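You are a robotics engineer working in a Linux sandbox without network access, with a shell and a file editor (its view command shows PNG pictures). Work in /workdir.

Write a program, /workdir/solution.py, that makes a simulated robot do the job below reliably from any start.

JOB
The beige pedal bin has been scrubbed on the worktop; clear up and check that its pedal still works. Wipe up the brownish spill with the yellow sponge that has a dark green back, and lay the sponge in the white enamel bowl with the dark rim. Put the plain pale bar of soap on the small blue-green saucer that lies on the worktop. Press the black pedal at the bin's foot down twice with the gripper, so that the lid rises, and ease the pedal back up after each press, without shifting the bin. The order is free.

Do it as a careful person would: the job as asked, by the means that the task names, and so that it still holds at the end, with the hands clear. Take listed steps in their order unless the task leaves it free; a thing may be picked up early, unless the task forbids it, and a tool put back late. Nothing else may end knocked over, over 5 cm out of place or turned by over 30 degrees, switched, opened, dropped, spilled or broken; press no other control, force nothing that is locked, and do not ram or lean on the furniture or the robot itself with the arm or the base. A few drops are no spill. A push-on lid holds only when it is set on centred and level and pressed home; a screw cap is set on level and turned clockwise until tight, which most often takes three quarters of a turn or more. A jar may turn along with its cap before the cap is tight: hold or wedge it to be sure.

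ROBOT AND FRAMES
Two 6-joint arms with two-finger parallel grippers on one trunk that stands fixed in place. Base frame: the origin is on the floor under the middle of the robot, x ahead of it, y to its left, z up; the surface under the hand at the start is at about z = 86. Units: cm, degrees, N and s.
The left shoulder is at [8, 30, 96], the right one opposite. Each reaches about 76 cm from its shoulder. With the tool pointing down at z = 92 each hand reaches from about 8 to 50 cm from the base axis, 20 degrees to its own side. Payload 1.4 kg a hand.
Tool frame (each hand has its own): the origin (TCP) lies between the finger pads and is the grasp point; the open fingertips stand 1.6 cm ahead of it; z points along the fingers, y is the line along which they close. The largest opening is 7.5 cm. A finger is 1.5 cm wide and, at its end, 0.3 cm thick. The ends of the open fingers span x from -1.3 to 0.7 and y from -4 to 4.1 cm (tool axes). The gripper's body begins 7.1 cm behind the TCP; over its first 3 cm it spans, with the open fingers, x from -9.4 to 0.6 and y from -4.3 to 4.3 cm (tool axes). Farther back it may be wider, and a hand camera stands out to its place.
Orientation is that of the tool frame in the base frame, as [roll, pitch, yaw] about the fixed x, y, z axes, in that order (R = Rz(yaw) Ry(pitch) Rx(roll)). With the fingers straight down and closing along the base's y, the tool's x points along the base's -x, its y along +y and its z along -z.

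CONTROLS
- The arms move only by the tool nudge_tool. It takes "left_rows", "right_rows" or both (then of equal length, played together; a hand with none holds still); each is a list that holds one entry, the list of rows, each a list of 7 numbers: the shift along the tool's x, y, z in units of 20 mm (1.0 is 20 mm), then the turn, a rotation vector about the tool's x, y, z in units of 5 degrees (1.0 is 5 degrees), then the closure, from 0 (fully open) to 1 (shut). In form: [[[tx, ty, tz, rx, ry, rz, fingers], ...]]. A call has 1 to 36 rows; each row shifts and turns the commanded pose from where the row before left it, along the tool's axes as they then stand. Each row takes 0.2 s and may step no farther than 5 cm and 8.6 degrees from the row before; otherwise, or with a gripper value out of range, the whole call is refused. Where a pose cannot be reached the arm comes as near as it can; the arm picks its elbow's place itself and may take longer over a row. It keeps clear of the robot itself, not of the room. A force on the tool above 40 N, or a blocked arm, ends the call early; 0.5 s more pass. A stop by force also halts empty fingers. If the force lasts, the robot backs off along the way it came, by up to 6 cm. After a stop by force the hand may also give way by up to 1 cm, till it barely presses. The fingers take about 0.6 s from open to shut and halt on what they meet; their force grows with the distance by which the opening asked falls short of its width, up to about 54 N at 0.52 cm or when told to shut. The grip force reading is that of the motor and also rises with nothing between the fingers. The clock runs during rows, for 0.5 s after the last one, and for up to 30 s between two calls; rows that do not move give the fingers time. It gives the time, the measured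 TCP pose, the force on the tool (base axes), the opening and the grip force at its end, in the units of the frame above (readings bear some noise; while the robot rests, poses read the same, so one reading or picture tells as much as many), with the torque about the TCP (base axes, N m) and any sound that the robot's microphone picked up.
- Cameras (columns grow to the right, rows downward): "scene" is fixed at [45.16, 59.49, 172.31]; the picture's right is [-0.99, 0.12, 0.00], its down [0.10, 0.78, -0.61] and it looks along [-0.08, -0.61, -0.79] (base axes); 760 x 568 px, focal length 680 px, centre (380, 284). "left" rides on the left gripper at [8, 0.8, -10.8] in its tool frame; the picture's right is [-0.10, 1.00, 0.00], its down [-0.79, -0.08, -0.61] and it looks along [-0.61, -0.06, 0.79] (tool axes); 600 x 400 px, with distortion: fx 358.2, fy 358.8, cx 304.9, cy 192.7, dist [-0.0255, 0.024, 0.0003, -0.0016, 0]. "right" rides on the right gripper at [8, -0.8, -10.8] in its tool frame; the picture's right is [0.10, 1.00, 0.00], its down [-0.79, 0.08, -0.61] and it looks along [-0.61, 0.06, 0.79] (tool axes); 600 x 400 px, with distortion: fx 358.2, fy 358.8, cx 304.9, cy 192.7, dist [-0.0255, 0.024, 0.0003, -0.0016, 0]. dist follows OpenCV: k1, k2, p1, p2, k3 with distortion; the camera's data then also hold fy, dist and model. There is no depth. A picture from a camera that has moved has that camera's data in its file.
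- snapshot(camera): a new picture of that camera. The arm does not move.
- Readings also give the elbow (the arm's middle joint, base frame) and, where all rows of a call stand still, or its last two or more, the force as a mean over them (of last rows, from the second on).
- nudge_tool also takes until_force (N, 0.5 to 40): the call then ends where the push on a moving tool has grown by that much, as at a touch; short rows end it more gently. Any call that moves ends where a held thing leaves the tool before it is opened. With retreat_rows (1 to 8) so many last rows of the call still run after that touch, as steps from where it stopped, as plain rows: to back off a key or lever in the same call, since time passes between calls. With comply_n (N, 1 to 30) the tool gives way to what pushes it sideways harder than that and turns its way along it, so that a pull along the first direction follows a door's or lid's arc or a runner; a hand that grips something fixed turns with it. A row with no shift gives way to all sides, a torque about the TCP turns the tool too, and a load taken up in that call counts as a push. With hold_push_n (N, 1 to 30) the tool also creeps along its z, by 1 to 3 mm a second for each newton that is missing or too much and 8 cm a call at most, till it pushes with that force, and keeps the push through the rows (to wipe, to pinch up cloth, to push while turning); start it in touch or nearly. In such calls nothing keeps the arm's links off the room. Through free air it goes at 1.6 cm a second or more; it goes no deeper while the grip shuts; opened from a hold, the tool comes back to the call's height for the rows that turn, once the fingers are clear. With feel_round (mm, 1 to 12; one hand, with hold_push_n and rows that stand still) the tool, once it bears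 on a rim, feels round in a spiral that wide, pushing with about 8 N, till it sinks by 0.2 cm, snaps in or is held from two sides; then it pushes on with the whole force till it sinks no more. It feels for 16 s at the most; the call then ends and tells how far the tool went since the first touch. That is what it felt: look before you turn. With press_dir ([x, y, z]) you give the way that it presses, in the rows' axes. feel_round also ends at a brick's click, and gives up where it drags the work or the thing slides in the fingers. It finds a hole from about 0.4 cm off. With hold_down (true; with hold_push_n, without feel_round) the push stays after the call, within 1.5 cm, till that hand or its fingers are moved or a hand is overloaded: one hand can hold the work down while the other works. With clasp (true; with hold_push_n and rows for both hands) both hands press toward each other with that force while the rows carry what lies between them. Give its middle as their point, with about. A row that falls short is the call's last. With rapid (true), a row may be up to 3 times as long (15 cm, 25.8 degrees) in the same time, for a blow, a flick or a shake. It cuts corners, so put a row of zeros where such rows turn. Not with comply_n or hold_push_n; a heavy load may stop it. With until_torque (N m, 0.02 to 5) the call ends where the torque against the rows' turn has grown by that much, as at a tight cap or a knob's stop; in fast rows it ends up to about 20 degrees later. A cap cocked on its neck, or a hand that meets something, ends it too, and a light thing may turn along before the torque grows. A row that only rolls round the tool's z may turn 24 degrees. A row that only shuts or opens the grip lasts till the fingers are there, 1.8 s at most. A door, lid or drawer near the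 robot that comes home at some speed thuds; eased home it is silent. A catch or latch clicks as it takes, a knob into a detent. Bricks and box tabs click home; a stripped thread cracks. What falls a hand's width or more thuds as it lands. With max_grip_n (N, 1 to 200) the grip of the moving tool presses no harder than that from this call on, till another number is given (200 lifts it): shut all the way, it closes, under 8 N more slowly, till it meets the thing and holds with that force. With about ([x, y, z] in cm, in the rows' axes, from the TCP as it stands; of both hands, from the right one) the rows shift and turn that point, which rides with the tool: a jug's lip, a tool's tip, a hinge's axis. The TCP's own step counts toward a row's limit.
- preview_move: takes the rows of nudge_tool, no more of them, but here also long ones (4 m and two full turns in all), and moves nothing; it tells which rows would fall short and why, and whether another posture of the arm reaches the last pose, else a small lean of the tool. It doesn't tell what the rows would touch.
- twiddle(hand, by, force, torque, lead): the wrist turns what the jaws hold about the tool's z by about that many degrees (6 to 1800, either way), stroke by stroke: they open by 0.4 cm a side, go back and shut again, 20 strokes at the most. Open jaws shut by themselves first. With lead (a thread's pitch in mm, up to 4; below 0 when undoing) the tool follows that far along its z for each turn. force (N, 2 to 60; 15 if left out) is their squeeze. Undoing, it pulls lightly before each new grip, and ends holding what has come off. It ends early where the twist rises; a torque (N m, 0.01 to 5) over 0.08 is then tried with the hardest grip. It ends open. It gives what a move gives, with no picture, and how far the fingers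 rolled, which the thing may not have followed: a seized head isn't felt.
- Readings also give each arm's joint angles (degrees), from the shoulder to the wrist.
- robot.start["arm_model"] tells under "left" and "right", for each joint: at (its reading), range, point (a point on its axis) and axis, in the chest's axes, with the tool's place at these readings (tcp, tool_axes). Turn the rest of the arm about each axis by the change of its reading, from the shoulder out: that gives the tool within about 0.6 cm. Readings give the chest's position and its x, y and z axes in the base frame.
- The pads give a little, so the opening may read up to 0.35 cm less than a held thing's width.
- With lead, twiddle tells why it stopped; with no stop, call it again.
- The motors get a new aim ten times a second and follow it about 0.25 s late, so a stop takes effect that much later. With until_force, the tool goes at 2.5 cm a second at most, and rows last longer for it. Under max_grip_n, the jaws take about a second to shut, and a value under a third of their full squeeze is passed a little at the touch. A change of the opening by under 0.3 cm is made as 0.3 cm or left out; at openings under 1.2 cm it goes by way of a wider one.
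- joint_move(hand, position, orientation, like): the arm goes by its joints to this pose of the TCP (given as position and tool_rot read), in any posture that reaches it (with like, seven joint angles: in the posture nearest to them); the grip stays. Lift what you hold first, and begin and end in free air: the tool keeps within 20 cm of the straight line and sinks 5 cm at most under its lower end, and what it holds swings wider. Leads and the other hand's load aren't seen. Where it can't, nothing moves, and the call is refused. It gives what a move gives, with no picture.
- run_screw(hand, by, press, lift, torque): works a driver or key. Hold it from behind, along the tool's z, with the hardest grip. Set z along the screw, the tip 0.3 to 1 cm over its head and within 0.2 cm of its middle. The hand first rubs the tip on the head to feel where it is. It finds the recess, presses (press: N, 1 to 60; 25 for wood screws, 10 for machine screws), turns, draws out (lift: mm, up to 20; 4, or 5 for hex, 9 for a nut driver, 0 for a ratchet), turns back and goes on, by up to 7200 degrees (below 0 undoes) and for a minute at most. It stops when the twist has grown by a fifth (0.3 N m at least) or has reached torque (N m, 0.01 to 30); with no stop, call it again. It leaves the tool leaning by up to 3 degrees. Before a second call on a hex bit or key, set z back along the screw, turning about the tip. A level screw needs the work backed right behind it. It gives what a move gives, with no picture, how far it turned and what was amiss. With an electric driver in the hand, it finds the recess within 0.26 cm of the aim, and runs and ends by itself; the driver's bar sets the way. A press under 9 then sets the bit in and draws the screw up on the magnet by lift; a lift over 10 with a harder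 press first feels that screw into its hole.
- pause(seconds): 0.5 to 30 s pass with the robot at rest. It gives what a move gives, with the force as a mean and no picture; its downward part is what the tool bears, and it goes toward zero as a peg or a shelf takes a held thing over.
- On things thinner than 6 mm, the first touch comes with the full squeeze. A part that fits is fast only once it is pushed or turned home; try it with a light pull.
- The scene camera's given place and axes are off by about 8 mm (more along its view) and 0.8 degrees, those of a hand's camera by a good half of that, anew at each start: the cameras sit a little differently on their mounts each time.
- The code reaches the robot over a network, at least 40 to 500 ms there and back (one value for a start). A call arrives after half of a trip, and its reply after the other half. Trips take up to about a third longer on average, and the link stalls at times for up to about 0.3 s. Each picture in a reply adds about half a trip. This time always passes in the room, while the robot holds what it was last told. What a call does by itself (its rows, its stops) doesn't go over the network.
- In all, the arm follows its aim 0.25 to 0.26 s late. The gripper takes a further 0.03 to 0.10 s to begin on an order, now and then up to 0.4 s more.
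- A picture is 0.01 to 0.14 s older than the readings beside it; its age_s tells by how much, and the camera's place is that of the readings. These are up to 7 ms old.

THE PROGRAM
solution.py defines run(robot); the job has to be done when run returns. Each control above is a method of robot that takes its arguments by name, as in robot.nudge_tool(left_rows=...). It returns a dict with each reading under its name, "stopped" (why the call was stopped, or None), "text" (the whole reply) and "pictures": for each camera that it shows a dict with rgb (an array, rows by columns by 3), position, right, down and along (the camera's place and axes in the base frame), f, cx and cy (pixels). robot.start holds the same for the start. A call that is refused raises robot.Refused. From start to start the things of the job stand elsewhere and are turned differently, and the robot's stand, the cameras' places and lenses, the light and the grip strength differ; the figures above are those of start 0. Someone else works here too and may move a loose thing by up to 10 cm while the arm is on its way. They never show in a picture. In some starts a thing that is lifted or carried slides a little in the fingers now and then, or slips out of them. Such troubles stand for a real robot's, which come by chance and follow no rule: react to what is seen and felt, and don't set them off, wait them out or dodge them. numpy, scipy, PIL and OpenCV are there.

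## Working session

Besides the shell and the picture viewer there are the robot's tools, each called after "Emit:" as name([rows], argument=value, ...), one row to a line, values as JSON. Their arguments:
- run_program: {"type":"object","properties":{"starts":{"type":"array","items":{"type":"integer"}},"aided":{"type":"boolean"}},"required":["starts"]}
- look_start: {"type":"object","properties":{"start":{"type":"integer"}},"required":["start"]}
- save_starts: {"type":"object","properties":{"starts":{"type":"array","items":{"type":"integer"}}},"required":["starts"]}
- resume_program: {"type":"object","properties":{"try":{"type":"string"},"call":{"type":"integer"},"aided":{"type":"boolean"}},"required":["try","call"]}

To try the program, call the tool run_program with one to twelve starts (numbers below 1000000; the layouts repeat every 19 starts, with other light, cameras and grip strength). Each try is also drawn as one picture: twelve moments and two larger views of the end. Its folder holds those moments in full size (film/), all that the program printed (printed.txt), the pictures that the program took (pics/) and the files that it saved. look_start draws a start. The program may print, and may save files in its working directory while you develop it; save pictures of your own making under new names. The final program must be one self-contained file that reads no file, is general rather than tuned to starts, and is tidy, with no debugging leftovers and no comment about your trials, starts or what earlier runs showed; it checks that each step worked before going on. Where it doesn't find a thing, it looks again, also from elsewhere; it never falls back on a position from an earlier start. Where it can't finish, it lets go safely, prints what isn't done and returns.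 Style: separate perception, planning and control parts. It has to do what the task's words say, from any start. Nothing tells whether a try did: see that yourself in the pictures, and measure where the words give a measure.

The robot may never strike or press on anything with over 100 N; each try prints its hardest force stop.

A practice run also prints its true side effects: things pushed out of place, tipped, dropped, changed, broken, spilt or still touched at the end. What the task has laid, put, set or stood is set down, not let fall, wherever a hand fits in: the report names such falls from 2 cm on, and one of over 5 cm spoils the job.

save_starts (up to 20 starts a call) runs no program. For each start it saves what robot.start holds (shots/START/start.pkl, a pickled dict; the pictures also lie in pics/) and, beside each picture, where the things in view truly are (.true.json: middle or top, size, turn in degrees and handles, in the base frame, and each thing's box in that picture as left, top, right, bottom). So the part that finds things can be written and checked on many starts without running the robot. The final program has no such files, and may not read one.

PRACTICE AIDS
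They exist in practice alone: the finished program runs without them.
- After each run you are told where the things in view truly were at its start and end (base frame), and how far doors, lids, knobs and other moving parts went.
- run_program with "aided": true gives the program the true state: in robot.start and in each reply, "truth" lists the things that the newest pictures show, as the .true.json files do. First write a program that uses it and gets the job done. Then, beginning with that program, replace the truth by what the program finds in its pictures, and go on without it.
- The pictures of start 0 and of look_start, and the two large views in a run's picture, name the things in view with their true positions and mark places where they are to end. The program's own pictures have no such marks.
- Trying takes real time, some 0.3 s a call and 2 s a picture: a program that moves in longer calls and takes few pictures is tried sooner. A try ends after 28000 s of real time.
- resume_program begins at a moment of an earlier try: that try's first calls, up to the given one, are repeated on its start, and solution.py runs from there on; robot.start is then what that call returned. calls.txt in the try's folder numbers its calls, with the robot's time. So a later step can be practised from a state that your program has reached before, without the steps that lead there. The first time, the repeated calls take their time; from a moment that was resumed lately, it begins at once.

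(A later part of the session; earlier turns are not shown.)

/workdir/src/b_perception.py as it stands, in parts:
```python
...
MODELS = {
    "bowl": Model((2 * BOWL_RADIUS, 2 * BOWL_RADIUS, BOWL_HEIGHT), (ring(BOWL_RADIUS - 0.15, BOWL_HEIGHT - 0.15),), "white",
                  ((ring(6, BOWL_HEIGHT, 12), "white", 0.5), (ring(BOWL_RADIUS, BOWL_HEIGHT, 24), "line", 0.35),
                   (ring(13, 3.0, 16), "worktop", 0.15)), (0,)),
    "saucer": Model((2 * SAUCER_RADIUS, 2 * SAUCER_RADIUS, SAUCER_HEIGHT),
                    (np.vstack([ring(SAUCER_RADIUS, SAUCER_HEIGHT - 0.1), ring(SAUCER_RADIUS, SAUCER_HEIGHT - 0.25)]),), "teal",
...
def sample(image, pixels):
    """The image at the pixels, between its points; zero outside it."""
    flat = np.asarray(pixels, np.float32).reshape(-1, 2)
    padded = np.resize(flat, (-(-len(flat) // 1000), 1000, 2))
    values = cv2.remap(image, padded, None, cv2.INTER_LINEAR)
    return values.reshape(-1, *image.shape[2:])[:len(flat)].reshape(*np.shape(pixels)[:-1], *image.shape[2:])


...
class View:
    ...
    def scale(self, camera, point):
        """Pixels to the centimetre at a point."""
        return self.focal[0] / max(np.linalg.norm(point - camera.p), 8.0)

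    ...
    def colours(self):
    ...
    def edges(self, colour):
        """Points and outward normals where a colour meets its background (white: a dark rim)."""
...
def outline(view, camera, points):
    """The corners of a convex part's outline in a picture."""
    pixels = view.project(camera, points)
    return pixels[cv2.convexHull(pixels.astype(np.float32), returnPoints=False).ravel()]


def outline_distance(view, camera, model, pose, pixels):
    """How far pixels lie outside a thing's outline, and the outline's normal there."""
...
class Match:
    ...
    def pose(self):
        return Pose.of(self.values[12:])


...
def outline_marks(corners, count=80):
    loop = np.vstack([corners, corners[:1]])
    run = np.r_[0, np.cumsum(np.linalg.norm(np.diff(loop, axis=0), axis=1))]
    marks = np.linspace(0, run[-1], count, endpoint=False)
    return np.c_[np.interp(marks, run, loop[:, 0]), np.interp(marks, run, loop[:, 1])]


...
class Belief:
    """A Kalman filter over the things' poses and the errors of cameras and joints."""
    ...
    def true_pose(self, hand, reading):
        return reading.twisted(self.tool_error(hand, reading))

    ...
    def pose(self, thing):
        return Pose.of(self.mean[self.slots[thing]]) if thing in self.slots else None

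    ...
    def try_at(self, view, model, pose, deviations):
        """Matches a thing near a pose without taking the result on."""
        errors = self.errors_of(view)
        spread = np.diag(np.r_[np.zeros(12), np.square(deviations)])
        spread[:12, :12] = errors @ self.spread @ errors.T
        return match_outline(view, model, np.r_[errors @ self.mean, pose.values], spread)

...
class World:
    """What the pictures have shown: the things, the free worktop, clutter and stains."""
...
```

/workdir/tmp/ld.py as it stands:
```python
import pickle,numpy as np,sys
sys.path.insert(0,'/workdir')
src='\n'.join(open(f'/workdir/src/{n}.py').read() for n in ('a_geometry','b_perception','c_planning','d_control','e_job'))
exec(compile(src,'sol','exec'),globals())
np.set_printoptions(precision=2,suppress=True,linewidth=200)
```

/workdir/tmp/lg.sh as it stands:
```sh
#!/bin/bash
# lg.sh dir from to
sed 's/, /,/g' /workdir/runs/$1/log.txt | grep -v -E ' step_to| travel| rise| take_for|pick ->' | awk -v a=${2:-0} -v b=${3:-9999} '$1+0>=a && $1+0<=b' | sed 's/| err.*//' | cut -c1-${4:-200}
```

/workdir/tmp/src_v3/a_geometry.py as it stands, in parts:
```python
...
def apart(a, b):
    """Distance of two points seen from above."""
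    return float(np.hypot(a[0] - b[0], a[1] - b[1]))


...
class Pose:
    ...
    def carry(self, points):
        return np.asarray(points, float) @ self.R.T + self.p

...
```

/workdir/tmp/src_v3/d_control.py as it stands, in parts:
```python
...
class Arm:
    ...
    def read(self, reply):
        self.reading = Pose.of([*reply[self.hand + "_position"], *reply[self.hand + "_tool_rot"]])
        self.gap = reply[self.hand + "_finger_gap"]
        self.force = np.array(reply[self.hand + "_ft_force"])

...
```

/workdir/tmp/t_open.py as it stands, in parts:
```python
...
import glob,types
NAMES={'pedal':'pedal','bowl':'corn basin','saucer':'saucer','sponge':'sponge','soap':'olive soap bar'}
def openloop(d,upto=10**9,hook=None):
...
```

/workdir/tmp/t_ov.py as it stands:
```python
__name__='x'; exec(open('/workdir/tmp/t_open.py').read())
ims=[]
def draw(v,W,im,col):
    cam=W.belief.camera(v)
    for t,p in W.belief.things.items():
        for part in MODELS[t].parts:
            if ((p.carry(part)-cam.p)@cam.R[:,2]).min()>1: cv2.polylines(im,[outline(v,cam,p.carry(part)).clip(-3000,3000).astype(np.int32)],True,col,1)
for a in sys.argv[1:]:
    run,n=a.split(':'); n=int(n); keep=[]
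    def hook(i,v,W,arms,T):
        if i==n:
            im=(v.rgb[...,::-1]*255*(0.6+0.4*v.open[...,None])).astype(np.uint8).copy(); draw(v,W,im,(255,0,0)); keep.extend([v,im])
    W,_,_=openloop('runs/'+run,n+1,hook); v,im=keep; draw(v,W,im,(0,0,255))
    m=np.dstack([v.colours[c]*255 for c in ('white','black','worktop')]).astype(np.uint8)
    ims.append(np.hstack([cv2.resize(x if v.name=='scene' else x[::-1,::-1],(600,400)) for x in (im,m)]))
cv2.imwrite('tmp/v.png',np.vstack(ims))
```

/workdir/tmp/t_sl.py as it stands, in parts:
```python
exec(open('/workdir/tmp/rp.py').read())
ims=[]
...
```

```bash
cd /workdir && tmp/lg.sh 032_start65 33 122 250
```

```text
 34.6   #17 r n6 [32.31,-22.4,107.02] lag [-0.21,-0.04,-0.22] [-0.3,0.4,0.1] f [-0.6,0.6,0.4] gap 7.49 0.0 
 34.6 #18 look right ['bowl','pedal','saucer','soap','sponge'] bowl[70.3,-36.2,86.0,1.8] pedal[49.7,14.7,86.0,-0.0] saucer[68.5,-9.4,86.0,3.7] soap[51.0,-6.3,86.0,63.3] sponge[41.1,-39.1,86.0,46.2] 
 37.3   #19 r n7 [32.02,-39.01,107.31] lag [-0.13,0.21,0.23] [-0.4,-0.2,0.4] f [0.4,0.6,0.4] gap 7.49 0.2 
 37.3 #20 look right ['bowl','sponge'] bowl[70.2,-36.2,86.0,1.8] sponge[41.0,-39.1,86.0,46.6] 
 37.3 survey -> (. . . . . .)
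 37.3 find_spills [([44.3,-22.1],53.125)]
 37.3 put_soap_on_saucer
 37.3 find soap saucer
 37.3 lay soap saucer (0 1.2 2.2 2.8)
 37.3 line_up right Grasp(hold=Hold(thing='soap',hand='right',tilt=45,offset=0),bearing=63.26789662759058,lean=0)
 43.7   #21 r n16 [48.84,-7.43,95.62] lag [-0.18,-0.34,0.07] [-0.3,0.4,-0.7] f [-4.8,-0.6,-1.5] gap 7.49 0.1 
 43.7 VACANT pedal
 43.7 #22 look right ['soap'] soap[50.9,-6.5,86.0,63.4] 
 46.2   #23 r n6 [49.19,-7.69,91.97] lag [-0.11,0.09,0.6] [-0.2,-0.5,-0.3] f [-0.7,-0.6,0.9] gap 7.49 0.0 
 47.6   #24 r n3 [49.49,-7.57,90.3] lag [0.02,0.11,0.65] [-0.1,-0.9,0.1] f [-0.4,0.6,1.6] gap 7.49 0.0 
 47.6 #25 look right ['soap'] soap[51.0,-6.5,86.0,64.1] 
 49.4   #26 r n2 [49.59,-8.06,90.39] lag [-0.22,0.01,-0.24] [-0.3,0.1,-0.1] f [-8.1,-0.6,-1.7] gap 7.49 0.0 
 49.4 #27 look right ['soap'] soap[51.0,-6.5,86.0,64.1] 
 49.4 line_up -> True
 49.4 pick right Grasp(hold=Hold(thing='soap',hand='right',tilt=45,offset=0),bearing=63.26789662759058,lean=0)
 51.3   #28 r n2 [50.27,-7.48,89.98] lag [-0.19,-0.21,0.16] [-0.0,0.0,-0.0] f [-8.9,-3.9,-0.6] gap 7.49 0.0 
 52.6   #29 r n3 [50.69,-6.44,88.5] lag [-0.06,-0.06,0.56] [0.4,-0.3,0.3] f [-2.3,-1.7,1.4] gap 7.49 0.0 
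 54.8   #30 r n3 [50.72,-6.39,88.29] lag [-0.03,-0.01,0.35] [0.1,-0.3,0.0] f [0.5,-0.6,0.9] gap 5.36 31.9 
 57.1   #31 r n8 [48.35,-7.42,91.79] lag [-0.56,-0.07,-1.67] [-0.9,2.3,-0.1] f [0.8,-0.3,-3.0] gap 5.36 31.3 
 57.1 locate_load slide 0.0
 57.1 #32 look right []  
 57.1 #33 look scene ['bowl','saucer','sponge'] bowl[70.2,-36.4,86.0,2.1] saucer[68.4,-9.7,86.0,3.4] sponge[41.1,-39.3,86.0,46.6] 
 57.1 bring right [68.4,-9.7,87.3]b18t176 1.2
 61.3   #34 r n11 [65.15,-10.13,94.38] lag [-0.56,0.24,-0.49] [-0.4,1.0,1.0] f [-9.5,-2.8,-4.3] gap 5.36 31.4 
 61.3 locate_load slide 0.8
 61.3 #35 look right []  
 61.3 #36 look scene ['bowl','pedal','sponge'] bowl[70.2,-36.4,86.0,2.1] pedal[49.7,14.4,86.0,-0.9] sponge[41.1,-39.3,86.0,46.6] 
 61.3 lower right [68.4,-9.7,87.3]b18t176 1.2
 63.6   #37 r n2 [66.18,-9.82,93.08] lag [-0.54,0.22,-0.62] [-0.4,1.0,0.9] f [-10.4,-4.0,-4.0] gap 5.36 31.1 
 65.0   #38 r n3 [67.6,-9.8,91.82] lag [-0.67,0.13,-0.51] [-0.7,1.2,0.6] f [-6.7,-3.0,-0.7] gap 5.33 31.4 
 65.9   #39 r n1 [67.65,-9.67,91.52] lag [-0.62,0.26,-0.31] [-0.6,1.1,0.7] f [-8.3,-2.2,-1.0] gap 5.33 31.2 
 66.9   #40 r n1 [67.73,-9.82,90.9] lag [-0.54,0.11,-0.43] [-0.6,1.1,0.6] f [8.2,2.7,0.2] gap 5.33 31.5 
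 67.8   #41 r n1 [67.63,-9.84,90.08] lag [-0.64,0.09,-0.75] [-0.8,1.4,0.5] f [2.3,0.2,-1.0] gap 5.33 31.3 
 68.8   #42 r n1 [67.81,-9.83,90.1] lag [-0.46,0.1,-0.23] [-0.6,0.9,0.6] f [10.5,3.7,2.5] gap 5.33 31.4 
 69.8   #43 r n1 [67.91,-9.76,89.73] lag [-0.36,0.17,-0.1] [-0.5,0.6,0.5] f [7.8,1.7,1.6] gap 5.33 31.6 
 70.7   #44 r n1 [68.22,-9.66,89.76] lag [-0.05,0.27,0.43] [-0.2,-0.4,0.4] f [8.6,2.5,2.2] gap 5.33 31.5 
 70.7 let_go right
 73.0   #45 r n3 [68.18,-9.5,89.77] lag [-0.09,0.43,0.44] [-0.1,-0.5,0.6] f [0.7,0.2,-0.3] gap 7.49 0.0 
 76.0   #46 r n11 [64.63,-10.59,95.98] lag [0.04,0.1,-0.77] [0.1,0.3,0.0] f [5.2,1.3,-0.3] gap 7.49 0.0 
 76.0 #47 look right ['saucer','soap'] saucer[68.7,-9.5,86.0,3.8] soap[65.7,-10.6,86.7,11.4] 
 76.0 lay -> right
 76.0 look_toward . right
 79.0   #48 r n9 [42.36,-17.9,107.03] lag [0.03,-0.1,-0.37] [-0.4,0.6,0.1] f [-4.2,-2.2,-5.0] gap 7.49 0.2 
 79.0 #49 look right ['bowl','pedal','saucer','soap'] bowl[70.5,-36.2,86.0,2.5] pedal[49.8,14.5,86.0,-0.1] saucer[68.7,-9.5,86.0,3.8] soap[65.6,-10.6,86.7,11.4] 
 79.0 look_toward -> (. {'pedal','soap','bowl','saucer'})
 79.0 TROUBLE the soap lies off the saucer's middle
 79.0 recover
 79.0 put_soap_on_saucer
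 79.0 find soap saucer
 79.0 lay soap saucer (0 1.2 2.2 2.8)
 79.0 line_up right Grasp(hold=Hold(thing='soap',hand='right',tilt=45,offset=0),bearing=11.36184009870233,lean=0)
 82.6   #50 r n8 [62.36,-11.21,97.02] lag [-0.14,-0.18,0.37] [0.1,-0.0,0.4] f [-9.0,-3.7,-2.5] gap 7.49 0.1 
 82.6 #51 look right ['saucer','soap'] saucer[68.8,-9.4,86.0,3.8] soap[65.5,-10.6,86.7,11.1] 
 84.6   #52 r n4 [63.61,-10.37,94.68] lag [-0.17,-0.19,0.69] [-0.0,-0.4,0.5] f [-9.9,-3.3,-1.4] gap 7.49 0.1 
 85.9   #53 r n3 [64.09,-10.18,92.97] lag [-0.31,-0.12,0.51] [-0.2,-0.1,0.5] f [-5.0,-3.0,1.3] gap 7.49 0.0 
 85.9 #54 look right ['saucer','soap'] saucer[68.8,-9.4,86.0,3.9] soap[65.3,-10.7,86.7,11.1] 
 85.9 line_up -> True
 85.9 pick right Grasp(hold=Hold(thing='soap',hand='right',tilt=45,offset=0),bearing=11.36184009870233,lean=0)
 87.8   #55 r n3 [65.06,-10.04,91.67] lag [-0.11,-0.01,0.64] [-0.1,-0.3,0.2] f [4.8,2.3,1.8] gap 7.49 0.1 
 89.1   #56 r n3 [65.36,-9.94,89.88] lag [-0.35,0.04,0.49] [-0.3,-0.0,-0.1] f [-8.7,-3.0,-1.4] gap 7.49 0.1 
 91.2   #57 r n3 [65.43,-9.85,90.0] lag [-0.28,0.13,0.61] [-0.2,-0.2,-0.1] f [-1.6,-0.5,0.3] gap 5.56 31.4 
 93.8   #58 r n9 [62.6,-10.7,93.37] lag [-0.37,-0.02,-1.8] [-0.7,2.1,0.2] f [9.0,2.9,-0.7] gap 5.56 31.4 
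 93.8 locate_load slide 0.0
 93.8 #59 look right []  
 93.8 #60 look scene ['bowl','pedal','sponge'] bowl[70.6,-36.2,86.0,2.5] pedal[49.9,14.6,86.0,-0.2] sponge[41.4,-39.2,86.0,46.7] 
 93.8 bring right [68.8,-9.5,87.3]b18t176 1.2
 96.1   #61 r n3 [65.4,-9.68,95.14] lag [-0.74,0.08,-0.59] [-0.6,1.4,-0.3] f [-11.3,-3.2,-3.9] gap 5.56 31.4 
 96.1 locate_load slide 0.9
 96.1 #62 look right []  
 96.1 #63 look scene ['bowl','pedal','sponge'] bowl[70.6,-36.2,86.0,2.5] pedal[49.9,14.6,86.0,-0.3] sponge[41.4,-39.2,86.0,46.6] 
 96.1 lower right [68.8,-9.5,87.3]b18t176 1.2
 98.4   #64 r n2 [66.37,-9.37,93.92] lag [-0.76,0.07,-0.7] [-0.7,1.4,-0.3] f [-10.2,-3.6,-3.7] gap 5.56 31.3 
 99.8   #65 r n3 [68.14,-9.11,92.58] lag [-0.76,0.06,-0.73] [-0.3,1.9,-0.2] f [-11.0,-3.8,-2.8] gap 5.56 30.4 
100.7   #66 r n1 [68.29,-9.08,92.43] lag [-0.61,0.09,-0.38] [-0.2,1.6,-0.2] f [-5.2,-1.5,0.6] gap 5.54 31.0 
101.6   #67 r n1 [68.23,-9.13,91.63] lag [-0.67,0.04,-0.68] [-0.3,1.9,-0.2] f [10.0,2.9,0.7] gap 5.54 31.1 
102.5   #68 r n1 [68.26,-8.98,90.95] lag [-0.64,0.19,-0.86] [-0.3,1.7,-0.1] f [15.0,5.1,1.2] gap 5.54 30.2 
103.5   #69 r n1 [68.26,-9.11,90.3] lag [-0.64,0.06,-1.01] [-0.3,1.7,-0.2] f [11.0,3.8,0.6] gap 5.54 30.0 
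104.4   #70 r n1 [68.37,-9.07,90.02] lag [-0.53,0.1,-0.79] [-0.3,1.4,-0.2] f [1.0,0.6,1.0] gap 5.51 29.1 
105.5   #71 r n1 [68.51,-9.05,89.99] lag [-0.39,0.12,-0.32] [-0.1,0.6,-0.2] f [-2.3,-1.2,0.6] gap 5.51 28.5 
106.5   #72 r n1 [68.61,-8.88,90.07] lag [-0.29,0.29,0.26] [0.1,0.2,-0.1] f [10.8,3.6,2.3] gap 5.51 28.5 
106.5 let_go right
108.0   #73 r n3 [68.61,-8.97,90.02] lag [-0.29,0.2,0.21] [0.1,0.2,-0.2] f [0.9,-0.1,0.3] gap 7.49 0.1 
110.9   #74 r n11 [64.99,-10.02,96.3] lag [0.02,0.17,-0.68] [-0.1,0.3,0.1] f [5.4,1.6,0.5] gap 7.49 0.0 
110.9 #75 look right ['saucer','soap'] saucer[68.9,-9.4,86.0,3.8] soap[66.5,-10.0,86.5,20.4] 
110.9 lay -> right
110.9 look_toward . right
113.9   #76 r n9 [42.59,-17.66,107.02] lag [0.24,0.11,-0.39] [-0.0,0.6,0.2] f [3.3,1.1,1.5] gap 7.49 0.1 
113.9 #77 look right ['bowl','pedal','soap'] bowl[70.7,-36.2,86.0,2.5] pedal[49.9,14.6,86.0,-0.2] soap[66.8,-10.0,86.6,20.1] 
113.9 look_toward -> (. {'pedal','soap','bowl'})
113.9 #78 look scene ['bowl','soap','sponge'] bowl[70.7,-36.2,86.0,2.5] soap[66.7,-10.0,86.6,20.4] sponge[41.5,-39.2,86.0,46.6] 
113.9 look_toward . left
119.5   #79 r n18 [14.89,-53.7,102.17] lag [-0.02,0.02,0.19] [-0.0,0.1,0.4] f [2.3,-3.3,3.0] gap 7.49 0.2 
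```

```bash
cd /workdir && export OMP_NUM_THREADS=1; python3 tmp/t_ov.py 032_start65:22 032_start65:25 032_start65:32; python3 - <<'EOF'
import pickle
rec=pickle.load(open('/workdir/runs/032_start65/rec.pkl','rb'))
for i in range(18,48):
    print(i,rec[i][0][:4],[(t['centre'],t.get('yaw'),t.get('tilt')) for t in rec[i][2].get('truth',[]) if 'soap' in t['name']],rec[i][2].get('right_position'))
EOF
```

```text
18 snap [([51.5, -6.0, 87.7], 64.0, 0)] None
19 nudg [([51.5, -6.0, 87.7], 64.0, 0)] [32.02, -39.01, 107.31]
20 snap [([51.5, -6.0, 87.7], 64.0, 0)] None
21 nudg [([47.9, -10.9, 87.7], 60.0, 0)] [48.84, -7.43, 95.62]
22 snap [([47.9, -10.9, 87.7], 60.0, 0)] None
23 nudg [([47.9, -10.9, 87.7], 60.0, 0)] [49.19, -7.69, 91.97]
24 nudg [([47.9, -10.9, 87.7], 60.0, 0)] [49.49, -7.57, 90.3]
25 snap [([47.9, -10.9, 87.7], 60.0, 0)] None
26 nudg [([47.9, -10.9, 87.7], 60.0, 0)] [49.59, -8.06, 90.39]
27 snap [([47.9, -10.9, 87.7], 60.0, 0)] None
28 nudg [([47.9, -10.9, 87.7], 60.0, 0)] [50.27, -7.48, 89.98]
29 nudg [([47.9, -10.9, 87.7], 60.0, 0)] [50.69, -6.44, 88.5]
30 nudg [([48.1, -11.1, 87.7], 58.0, 0)] [50.72, -6.39, 88.29]
31 nudg [([45.6, -12.1, 91.4], 58.0, 2)] [48.35, -7.42, 91.79]
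32 snap [([45.6, -12.1, 91.4], 58.0, 2)] None
33 snap [([45.6, -12.1, 91.4], 58.0, 2)] None
34 nudg [([60.1, -11.4, 93.4], 13.0, 4)] [65.15, -10.13, 94.38]
35 snap [([60.1, -11.4, 93.4], 13.0, 4)] None
36 snap [([60.1, -11.4, 93.4], 13.0, 4)] None
37 nudg [([61.2, -11.1, 92.1], 13.0, 4)] [66.18, -9.82, 93.08]
38 nudg [([62.6, -11.0, 90.7], 12.0, 4)] [67.6, -9.8, 91.82]
39 nudg [([62.7, -11.0, 90.4], 12.0, 5)] [67.65, -9.67, 91.52]
40 nudg [([62.7, -11.0, 89.7], 12.0, 5)] [67.73, -9.82, 90.9]
41 nudg [([62.6, -11.0, 89.0], 12.0, 4)] [67.63, -9.84, 90.08]
42 nudg [([62.8, -10.9, 88.9], 12.0, 5)] [67.81, -9.83, 90.1]
43 nudg [([62.9, -10.9, 88.5], 12.0, 5)] [67.91, -9.76, 89.73]
44 nudg [([63.2, -10.8, 88.5], 12.0, 6)] [68.22, -9.66, 89.76]
45 nudg [([63.0, -10.8, 88.9], 12.0, 17)] [68.18, -9.5, 89.77]
46 nudg [([63.0, -10.8, 88.9], 12.0, 17)] [64.63, -10.59, 95.98]
47 snap [([63.0, -10.8, 88.9], 12.0, 17)] None
```

View /workdir/tmp/v.png

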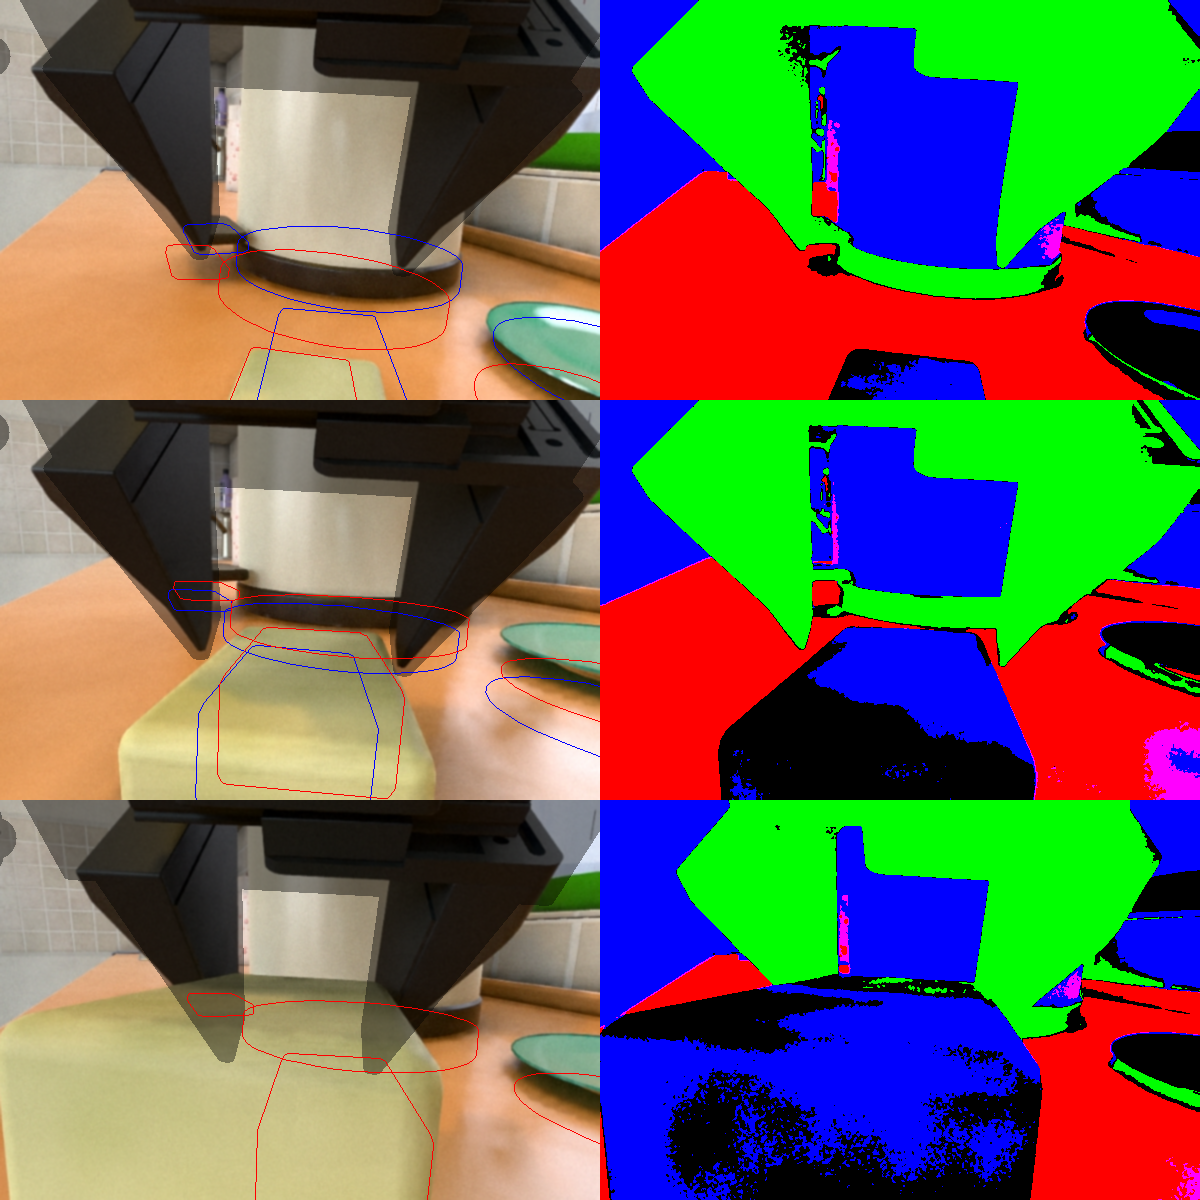

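```bash
cd /workdir && cat > tmp/t_tr.py <<'EOF'
exec(open('/workdir/tmp/rp.py').read())
import glob
NAMES={'pedal':'pedal','bowl':'corn basin','saucer':'saucer','sponge':'sponge','soap':'olive soap bar'}
__name__='x'; exec(open('/workdir/tmp/t_open.py').read())
out=[]; cur={}
def stats(view,model,m):
    camera=view.camera(m.values); along=outline_marks(outline(view,camera,m.pose.carry(model.parts[0]))); scale=view.scale(camera,m.pose.p)
    outward=along-along.mean(0); beyond=along+outward/np.linalg.norm(outward,axis=1,keepdims=True)*(3+0.4*scale)
    vis=sample(view.open,beyond)>0.99
    pts,nor=view.edges(model.colour); off,_=outline_distance(view,camera,model,m.pose,pts); gate=max(0.25*scale,2)
    near=np.abs(off)<3*scale
    return dict(sup=m.support,sur=m.surprise,vis=vis.mean(),bey=sample(view.colours[model.colour],beyond[vis]).mean() if vis.any() else 0,expl=(np.abs(off[near])<gate).mean(),scale=scale)
ot=Belief.track
def track(s,view,thing):
    m=ot(s,view,thing)
    if m and thing in('soap','sponge','saucer'):
        T=cur['T'].get(NAMES[thing]); out.append(dict(run=cur['d'],i=cur['i'],cam=view.name,thing=thing,err=apart(m.pose.p,T['centre']) if T else -1,z=T['centre'][2] if T else 0,**stats(view,MODELS[thing],m)))
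    return m
Belief.track=track
ol=World.locate_load
def ll(s,view,thing,in_tool):
    tool, model = s.belief.true_pose(view.name, view.carrier), MODELS[thing]
    m=s.belief.try_at(view, model, tool @ in_tool, Belief.HELD)
    out.append(dict(run=cur['d'],i=cur['i'],cam='held',thing=thing,err=0,z=0,**(stats(view,model,m) if m else dict(sup=0,sur=0,vis=0,bey=0,expl=0,scale=0))))
    return ol(s,view,thing,in_tool)
World.locate_load=ll
for d in sorted(glob.glob(sys.argv[1]))[int(sys.argv[2])::2]:
    def hook(i,v,W,arms,T): cur.update(d=d[5:],i=i,T=T)
    try: openloop(d,hook=hook)
    except Exception as ex: print(d,ex)
pickle.dump(out,open(f'tmp/tr{sys.argv[2]}.pkl','wb'))
EOF
export OMP_NUM_THREADS=1; time (python3 tmp/t_tr.py 'runs/03[012]_*' 0 & python3 tmp/t_tr.py 'runs/03[012]_*' 1; wait)
cat > tmp/t_tr2.py <<'EOF'
import pickle,numpy as np
o=pickle.load(open('tmp/tr0.pkl','rb'))+pickle.load(open('tmp/tr1.pkl','rb'))
f=lambda r:' '.join(f'{k}={v:.2f}' if isinstance(v,(float,np.floating)) else str(v) for k,v in r.items())
for th in('soap','sponge','saucer'):
  for kind in('scene','hand','held'):
    a=[r for r in o if r['thing']==th and (r['cam'] if r['cam'] in('scene','held') else 'hand')==kind]
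    if not a: continue
    print(th,kind,len(a),*[f"{k}{np.round(np.percentile([r[k] for r in a],q),2).tolist()}" for k,q in(('sup',[0,2,50]),('sur',[50,90,98,100]),('bey',[50,90,98,100]),('expl',[0,2,10,50]),('err',[50,98,100]))])
for r in o:
    if r['bey']>0.25 or r['err']>2.7 or r['sur']>13 or (r['cam']=='held' and r['sup']<0.35): print(f(r))
EOF
python3 tmp/t_tr2.py
```

```text
soap scene 178 sup[0.26, 0.29, 0.6] sur[0.02, 0.17, 0.82, 4.89] bey[0.02, 0.11, 0.17, 0.2] expl[0.59, 0.69, 0.83, 0.97] err[0.76, 1.35, 1.48]
soap hand 532 sup[0.2, 0.21, 0.6] sur[0.51, 2.64, 5.23, 21.72] bey[0.0, 0.06, 0.21, 0.61] expl[0.21, 0.63, 0.86, 1.0] err[0.69, 1.72, 5.38]
soap held 79 sup[0.0, 0.26, 0.6] sur[0.06, 1.08, 8.39, 15.28] bey[0.0, 0.03, 0.07, 0.39] expl[0.0, 0.79, 0.88, 1.0] err[0.0, 0.0, 0.0]
sponge scene 150 sup[0.2, 0.2, 0.55] sur[0.1, 1.2, 3.75, 10.05] bey[0.16, 0.42, 0.57, 0.59] expl[0.33, 0.39, 0.5, 0.79] err[0.77, 2.3, 4.05]
sponge hand 446 sup[0.2, 0.24, 0.72] sur[0.58, 2.27, 6.45, 11.83] bey[0.0, 0.01, 0.21, 0.45] expl[0.41, 0.69, 0.84, 1.0] err[0.61, 1.54, 2.98]
sponge held 155 sup[0.0, 0.0, 0.66] sur[0.11, 0.39, 1.06, 6.98] bey[0.02, 0.2, 0.39, 0.59] expl[0.0, 0.0, 0.69, 0.93] err[0.0, 0.0, 0.0]
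saucer scene 207 sup[0.2, 0.24, 0.56] sur[0.07, 0.28, 0.52, 1.52] bey[0.0, 0.0, 0.0, 0.0] expl[0.47, 0.55, 1.0, 1.0] err[0.84, 1.43, 1.44]
saucer hand 266 sup[0.2, 0.2, 0.32] sur[0.43, 2.14, 4.97, 13.94] bey[0.0, 0.0, 0.0, 0.08] expl[0.58, 0.91, 1.0, 1.0] err[0.8, 1.86, 2.34]
030_start10 91 held sponge 0 0 sup=0.24 sur=0.17 vis=0.84 bey=0.37 expl=1.00 scale=25.68
030_start10 115 scene sponge err=0.58 z=88.60 sup=0.31 sur=1.19 vis=1.00 bey=0.42 expl=0.58 scale=5.10
030_start10 127 scene sponge err=0.56 z=88.60 sup=0.31 sur=0.04 vis=1.00 bey=0.42 expl=0.59 scale=5.10
030_start10 141 scene sponge err=0.53 z=88.60 sup=0.30 sur=0.01 vis=1.00 bey=0.42 expl=0.54 scale=5.10
030_start10 154 scene sponge err=0.53 z=88.60 sup=0.31 sur=0.01 vis=1.00 bey=0.41 expl=0.59 scale=5.11
030_start16 107 held sponge 0 0 sup=0.23 sur=0.42 vis=0.82 bey=0.11 expl=1.00 scale=24.21
030_start19 89 held sponge 0 0 sup=0.23 sur=0.07 vis=0.82 bey=0.28 expl=1.00 scale=25.04
030_start19 123 scene sponge err=1.54 z=88.60 sup=0.20 sur=1.23 vis=1.00 bey=0.59 expl=0.49 scale=5.49
030_start22 87 held sponge 0 0 sup=0.26 sur=0.21 vis=0.80 bey=0.00 expl=1.00 scale=23.60
030_start25 91 held sponge 0 0 0 0 0 0 0 0
030_start36 88 held sponge 0 0 sup=0.20 sur=0.15 vis=0.84 bey=0.16 expl=1.00 scale=24.27
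031_start39 85 held sponge 0 0 sup=0.70 sur=0.26 vis=0.82 bey=0.26 expl=0.80 scale=24.92
031_start39 88 held sponge 0 0 sup=0.46 sur=0.45 vis=0.81 bey=0.42 expl=0.70 scale=24.95
031_start41 87 held sponge 0 0 sup=0.30 sur=0.60 vis=0.81 bey=0.02 expl=0.79 scale=25.30
031_start41 124 scene sponge err=1.16 z=88.70 sup=0.24 sur=2.03 vis=0.93 bey=0.27 expl=0.53 scale=5.97
031_start41 151 scene sponge err=1.14 z=88.70 sup=0.25 sur=0.07 vis=0.89 bey=0.30 expl=0.54 scale=5.97
031_start43 91 held sponge 0 0 sup=0.29 sur=0.18 vis=0.84 bey=0.39 expl=0.85 scale=25.58
031_start43 150 scene sponge err=1.39 z=88.60 sup=0.20 sur=2.82 vis=1.00 bey=0.45 expl=0.48 scale=5.98
031_start45 112 scene sponge err=0.98 z=88.60 sup=0.60 sur=1.52 vis=0.96 bey=0.31 expl=0.60 scale=5.56
031_start45 123 scene sponge err=0.97 z=88.60 sup=0.62 sur=0.09 vis=1.00 bey=0.27 expl=0.66 scale=5.56
031_start45 138 scene sponge err=0.96 z=88.60 sup=0.64 sur=0.14 vis=0.97 bey=0.29 expl=0.64 scale=5.56
031_start45 149 scene sponge err=0.96 z=88.60 sup=0.60 sur=0.03 vis=1.00 bey=0.30 expl=0.68 scale=5.56
031_start47 90 held sponge 0 0 0 0 0 0 0 0
031_start49 32 held soap 0 0 sup=0.29 sur=0.01 vis=0.71 bey=0.00 expl=0.99 scale=24.17
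031_start49 87 held sponge 0 0 0 0 0 0 0 0
031_start49 112 scene sponge err=0.57 z=88.70 sup=0.20 sur=0.56 vis=1.00 bey=0.36 expl=0.90 scale=4.72
031_start49 123 scene sponge err=0.60 z=88.70 sup=0.21 sur=0.01 vis=1.00 bey=0.36 expl=0.91 scale=4.72
031_start49 138 scene sponge err=0.61 z=88.70 sup=0.21 sur=0.01 vis=1.00 bey=0.35 expl=0.77 scale=4.73
032_start57 106 held sponge 0 0 sup=0.23 sur=0.11 vis=0.82 bey=0.24 expl=1.00 scale=27.13
032_start57 129 scene sponge err=0.37 z=88.60 sup=0.41 sur=0.12 vis=1.00 bey=0.33 expl=0.54 scale=4.84
032_start57 140 scene sponge err=0.25 z=88.60 sup=0.45 sur=0.28 vis=1.00 bey=0.37 expl=0.55 scale=4.84
032_start57 156 scene sponge err=0.23 z=88.60 sup=0.46 sur=0.04 vis=1.00 bey=0.35 expl=0.61 scale=4.84
032_start57 167 scene sponge err=0.20 z=88.60 sup=0.39 sur=0.02 vis=1.00 bey=0.39 expl=0.51 scale=4.84
032_start59 107 held sponge 0 0 sup=0.20 sur=0.43 vis=0.80 bey=0.00 expl=0.95 scale=23.12
032_start61 140 scene sponge err=0.54 z=88.60 sup=0.20 sur=0.06 vis=1.00 bey=0.48 expl=0.38 scale=5.60
032_start63 110 held sponge 0 0 0 0 0 0 0 0
032_start65 22 right soap err=5.28 z=87.70 sup=0.23 sur=15.98 vis=0.30 bey=0.21 expl=0.72 scale=18.50
032_start65 25 right soap err=5.38 z=87.70 sup=0.24 sur=21.72 vis=0.75 bey=0.61 expl=0.38 scale=22.87
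032_start65 27 right soap err=5.37 z=87.70 sup=0.29 sur=0.78 vis=0.85 bey=0.59 expl=0.47 scale=22.33
032_start65 32 held soap 0 0 0 0 0 0 0 0
032_start65 35 held soap 0 0 sup=0.23 sur=2.97 vis=0.57 bey=0.39 expl=0.88 scale=27.74
032_start65 54 right soap err=2.32 z=88.90 sup=0.20 sur=1.52 vis=0.70 bey=0.41 expl=0.27 scale=22.13
032_start65 59 held soap 0 0 sup=0.42 sur=15.28 vis=0.50 bey=0.00 expl=1.00 scale=30.88
032_start65 62 held soap 0 0 sup=0.40 sur=15.28 vis=0.51 bey=0.00 expl=1.00 scale=30.89
032_start65 145 held sponge 0 0 sup=0.21 sur=0.08 vis=0.84 bey=0.27 expl=1.00 scale=26.32
032_start65 169 scene sponge err=0.75 z=88.60 sup=0.25 sur=0.72 vis=1.00 bey=0.38 expl=0.78 scale=4.77
032_start65 180 scene sponge err=0.76 z=88.60 sup=0.24 sur=0.01 vis=1.00 bey=0.37 expl=0.78 scale=4.77
032_start65 195 scene sponge err=0.77 z=88.60 sup=0.24 sur=0.01 vis=1.00 bey=0.38 expl=0.78 scale=4.77
032_start65 206 scene sponge err=0.78 z=88.60 sup=0.25 sur=0.01 vis=1.00 bey=0.37 expl=0.78 scale=4.77
032_start67 96 right sponge err=2.64 z=90.70 sup=0.62 sur=5.14 vis=1.00 bey=0.32 expl=0.62 scale=9.86
032_start67 114 right sponge err=2.39 z=90.70 sup=0.56 sur=1.73 vis=1.00 bey=0.30 expl=0.52 scale=7.84
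032_start67 116 right sponge err=2.25 z=90.70 sup=0.34 sur=0.44 vis=1.00 bey=0.31 expl=0.51 scale=7.37
030_start13 157 scene sponge err=2.27 z=88.80 sup=0.23 sur=10.05 vis=1.00 bey=0.50 expl=0.50 scale=5.93
030_start18 102 held sponge 0 0 sup=0.53 sur=0.27 vis=0.84 bey=0.26 expl=0.69 scale=24.72
030_start18 105 held sponge 0 0 sup=0.21 sur=0.07 vis=0.85 bey=0.36 expl=0.89 scale=24.83
030_start18 133 scene sponge err=1.33 z=88.60 sup=0.30 sur=1.64 vis=1.00 bey=0.56 expl=0.51 scale=4.94
030_start18 144 scene sponge err=1.34 z=88.60 sup=0.30 sur=0.06 vis=1.00 bey=0.57 expl=0.50 scale=4.94
030_start18 157 scene sponge err=1.33 z=88.60 sup=0.33 sur=0.04 vis=1.00 bey=0.58 expl=0.53 scale=4.94
030_start18 169 scene sponge err=1.32 z=88.60 sup=0.31 sur=0.02 vis=1.00 bey=0.57 expl=0.54 scale=4.95
030_start21 105 right sponge err=2.98 z=88.90 sup=0.31 sur=10.14 vis=1.00 bey=0.00 expl=0.86 scale=7.23
030_start23 89 held sponge 0 0 sup=0.21 sur=0.11 vis=0.84 bey=0.33 expl=0.76 scale=24.71
030_start23 156 scene sponge err=1.18 z=88.60 sup=0.20 sur=0.20 vis=1.00 bey=0.26 expl=0.68 scale=4.23
030_start33 89 held sponge 0 0 sup=0.24 sur=1.07 vis=0.78 bey=0.00 expl=0.61 scale=23.13
030_start33 111 scene sponge err=4.03 z=88.80 sup=0.21 sur=4.82 vis=1.00 bey=0.45 expl=0.53 scale=5.86
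030_start33 137 scene sponge err=4.04 z=88.80 sup=0.20 sur=0.05 vis=1.00 bey=0.45 expl=0.52 scale=5.87
030_start33 149 scene sponge err=4.05 z=88.80 sup=0.23 sur=0.03 vis=1.00 bey=0.46 expl=0.58 scale=5.87
030_start7 91 held sponge 0 0 0 0 0 0 0 0
030_start7 119 scene sponge err=0.09 z=88.50 sup=0.57 sur=0.88 vis=1.00 bey=0.35 expl=0.55 scale=6.98
030_start7 131 scene sponge err=0.10 z=88.50 sup=0.55 sur=0.04 vis=1.00 bey=0.33 expl=0.53 scale=6.98
030_start7 147 scene sponge err=0.10 z=88.50 sup=0.40 sur=0.04 vis=1.00 bey=0.36 expl=0.53 scale=6.98
030_start7 158 scene sponge err=0.11 z=88.50 sup=0.45 sur=0.03 vis=1.00 bey=0.38 expl=0.53 scale=6.98
031_start40 87 held sponge 0 0 sup=0.24 sur=0.43 vis=0.80 bey=0.00 expl=0.68 scale=22.60
031_start42 55 right soap err=0.96 z=88.80 sup=0.29 sur=0.04 vis=1.00 bey=0.26 expl=0.72 scale=6.35
031_start42 60 right soap err=0.96 z=88.80 sup=0.31 sur=0.12 vis=0.72 bey=0.30 expl=0.80 scale=6.39
031_start42 92 held sponge 0 0 sup=0.25 sur=0.05 vis=0.81 bey=0.59 expl=0.59 scale=26.34
031_start42 104 right sponge err=0.58 z=88.60 sup=0.23 sur=0.10 vis=1.00 bey=0.45 expl=0.53 scale=8.07
031_start44 28 left sponge err=0.27 z=87.60 sup=0.51 sur=0.20 vis=0.75 bey=0.27 expl=0.71 scale=9.00
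031_start44 94 held sponge 0 0 0 0 0 0 0 0
031_start44 128 scene sponge err=1.04 z=88.70 sup=0.55 sur=0.13 vis=1.00 bey=0.27 expl=0.76 scale=7.15
031_start44 143 scene sponge err=1.04 z=88.70 sup=0.57 sur=0.18 vis=1.00 bey=0.27 expl=0.74 scale=7.15
031_start46 91 held sponge 0 0 sup=0.21 sur=0.02 vis=0.82 bey=0.20 expl=1.00 scale=28.03
031_start46 127 scene sponge err=0.29 z=88.60 sup=0.20 sur=0.28 vis=1.00 bey=0.35 expl=0.39 scale=4.30
031_start46 142 scene sponge err=0.31 z=88.60 sup=0.20 sur=0.13 vis=1.00 bey=0.32 expl=0.40 scale=4.30
031_start48 92 held sponge 0 0 sup=0.26 sur=0.17 vis=0.84 bey=0.39 expl=0.86 scale=25.22
031_start50 26 left saucer err=1.27 z=86.60 sup=0.39 sur=13.94 vis=0.59 bey=0.00 expl=1.00 scale=10.54
031_start50 90 held sponge 0 0 sup=0.21 sur=0.11 vis=0.81 bey=0.18 expl=1.00 scale=24.45
032_start58 81 held sponge 0 0 sup=0.31 sur=0.42 vis=0.80 bey=0.13 expl=0.83 scale=24.37
032_start58 104 scene sponge err=1.07 z=88.60 sup=0.34 sur=1.46 vis=1.00 bey=0.44 expl=0.42 scale=5.71
032_start58 116 scene sponge err=1.06 z=88.60 sup=0.33 sur=0.06 vis=1.00 bey=0.43 expl=0.42 scale=5.71
032_start58 131 scene sponge err=1.06 z=88.60 sup=0.36 sur=0.10 vis=1.00 bey=0.42 expl=0.43 scale=5.71
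032_start58 143 scene sponge err=1.05 z=88.60 sup=0.35 sur=0.03 vis=1.00 bey=0.44 expl=0.47 scale=5.71
032_start60 144 held sponge 0 0 sup=0.30 sur=0.18 vis=0.81 bey=0.29 expl=0.54 scale=24.65
032_start60 166 scene sponge err=1.85 z=88.70 sup=0.26 sur=3.73 vis=1.00 bey=0.30 expl=0.53 scale=6.08
032_start60 180 scene sponge err=1.86 z=88.70 sup=0.26 sur=0.07 vis=1.00 bey=0.32 expl=0.53 scale=6.08
032_start60 193 scene sponge err=1.87 z=88.70 sup=0.26 sur=0.04 vis=1.00 bey=0.31 expl=0.53 scale=6.08
032_start60 206 scene sponge err=1.87 z=88.70 sup=0.26 sur=0.02 vis=1.00 bey=0.32 expl=0.52 scale=6.08
032_start62 115 held sponge 0 0 sup=0.25 sur=0.09 vis=0.82 bey=0.41 expl=0.99 scale=28.29
032_start66 107 held sponge 0 0 sup=0.24 sur=0.14 vis=0.85 bey=0.28 expl=0.96 scale=26.19
032_start68 154 held sponge 0 0 sup=0.26 sur=0.22 vis=0.86 bey=0.00 expl=1.00 scale=27.15
real	2m29.412s
user	4m48.708s
sys	0m2.546s
```

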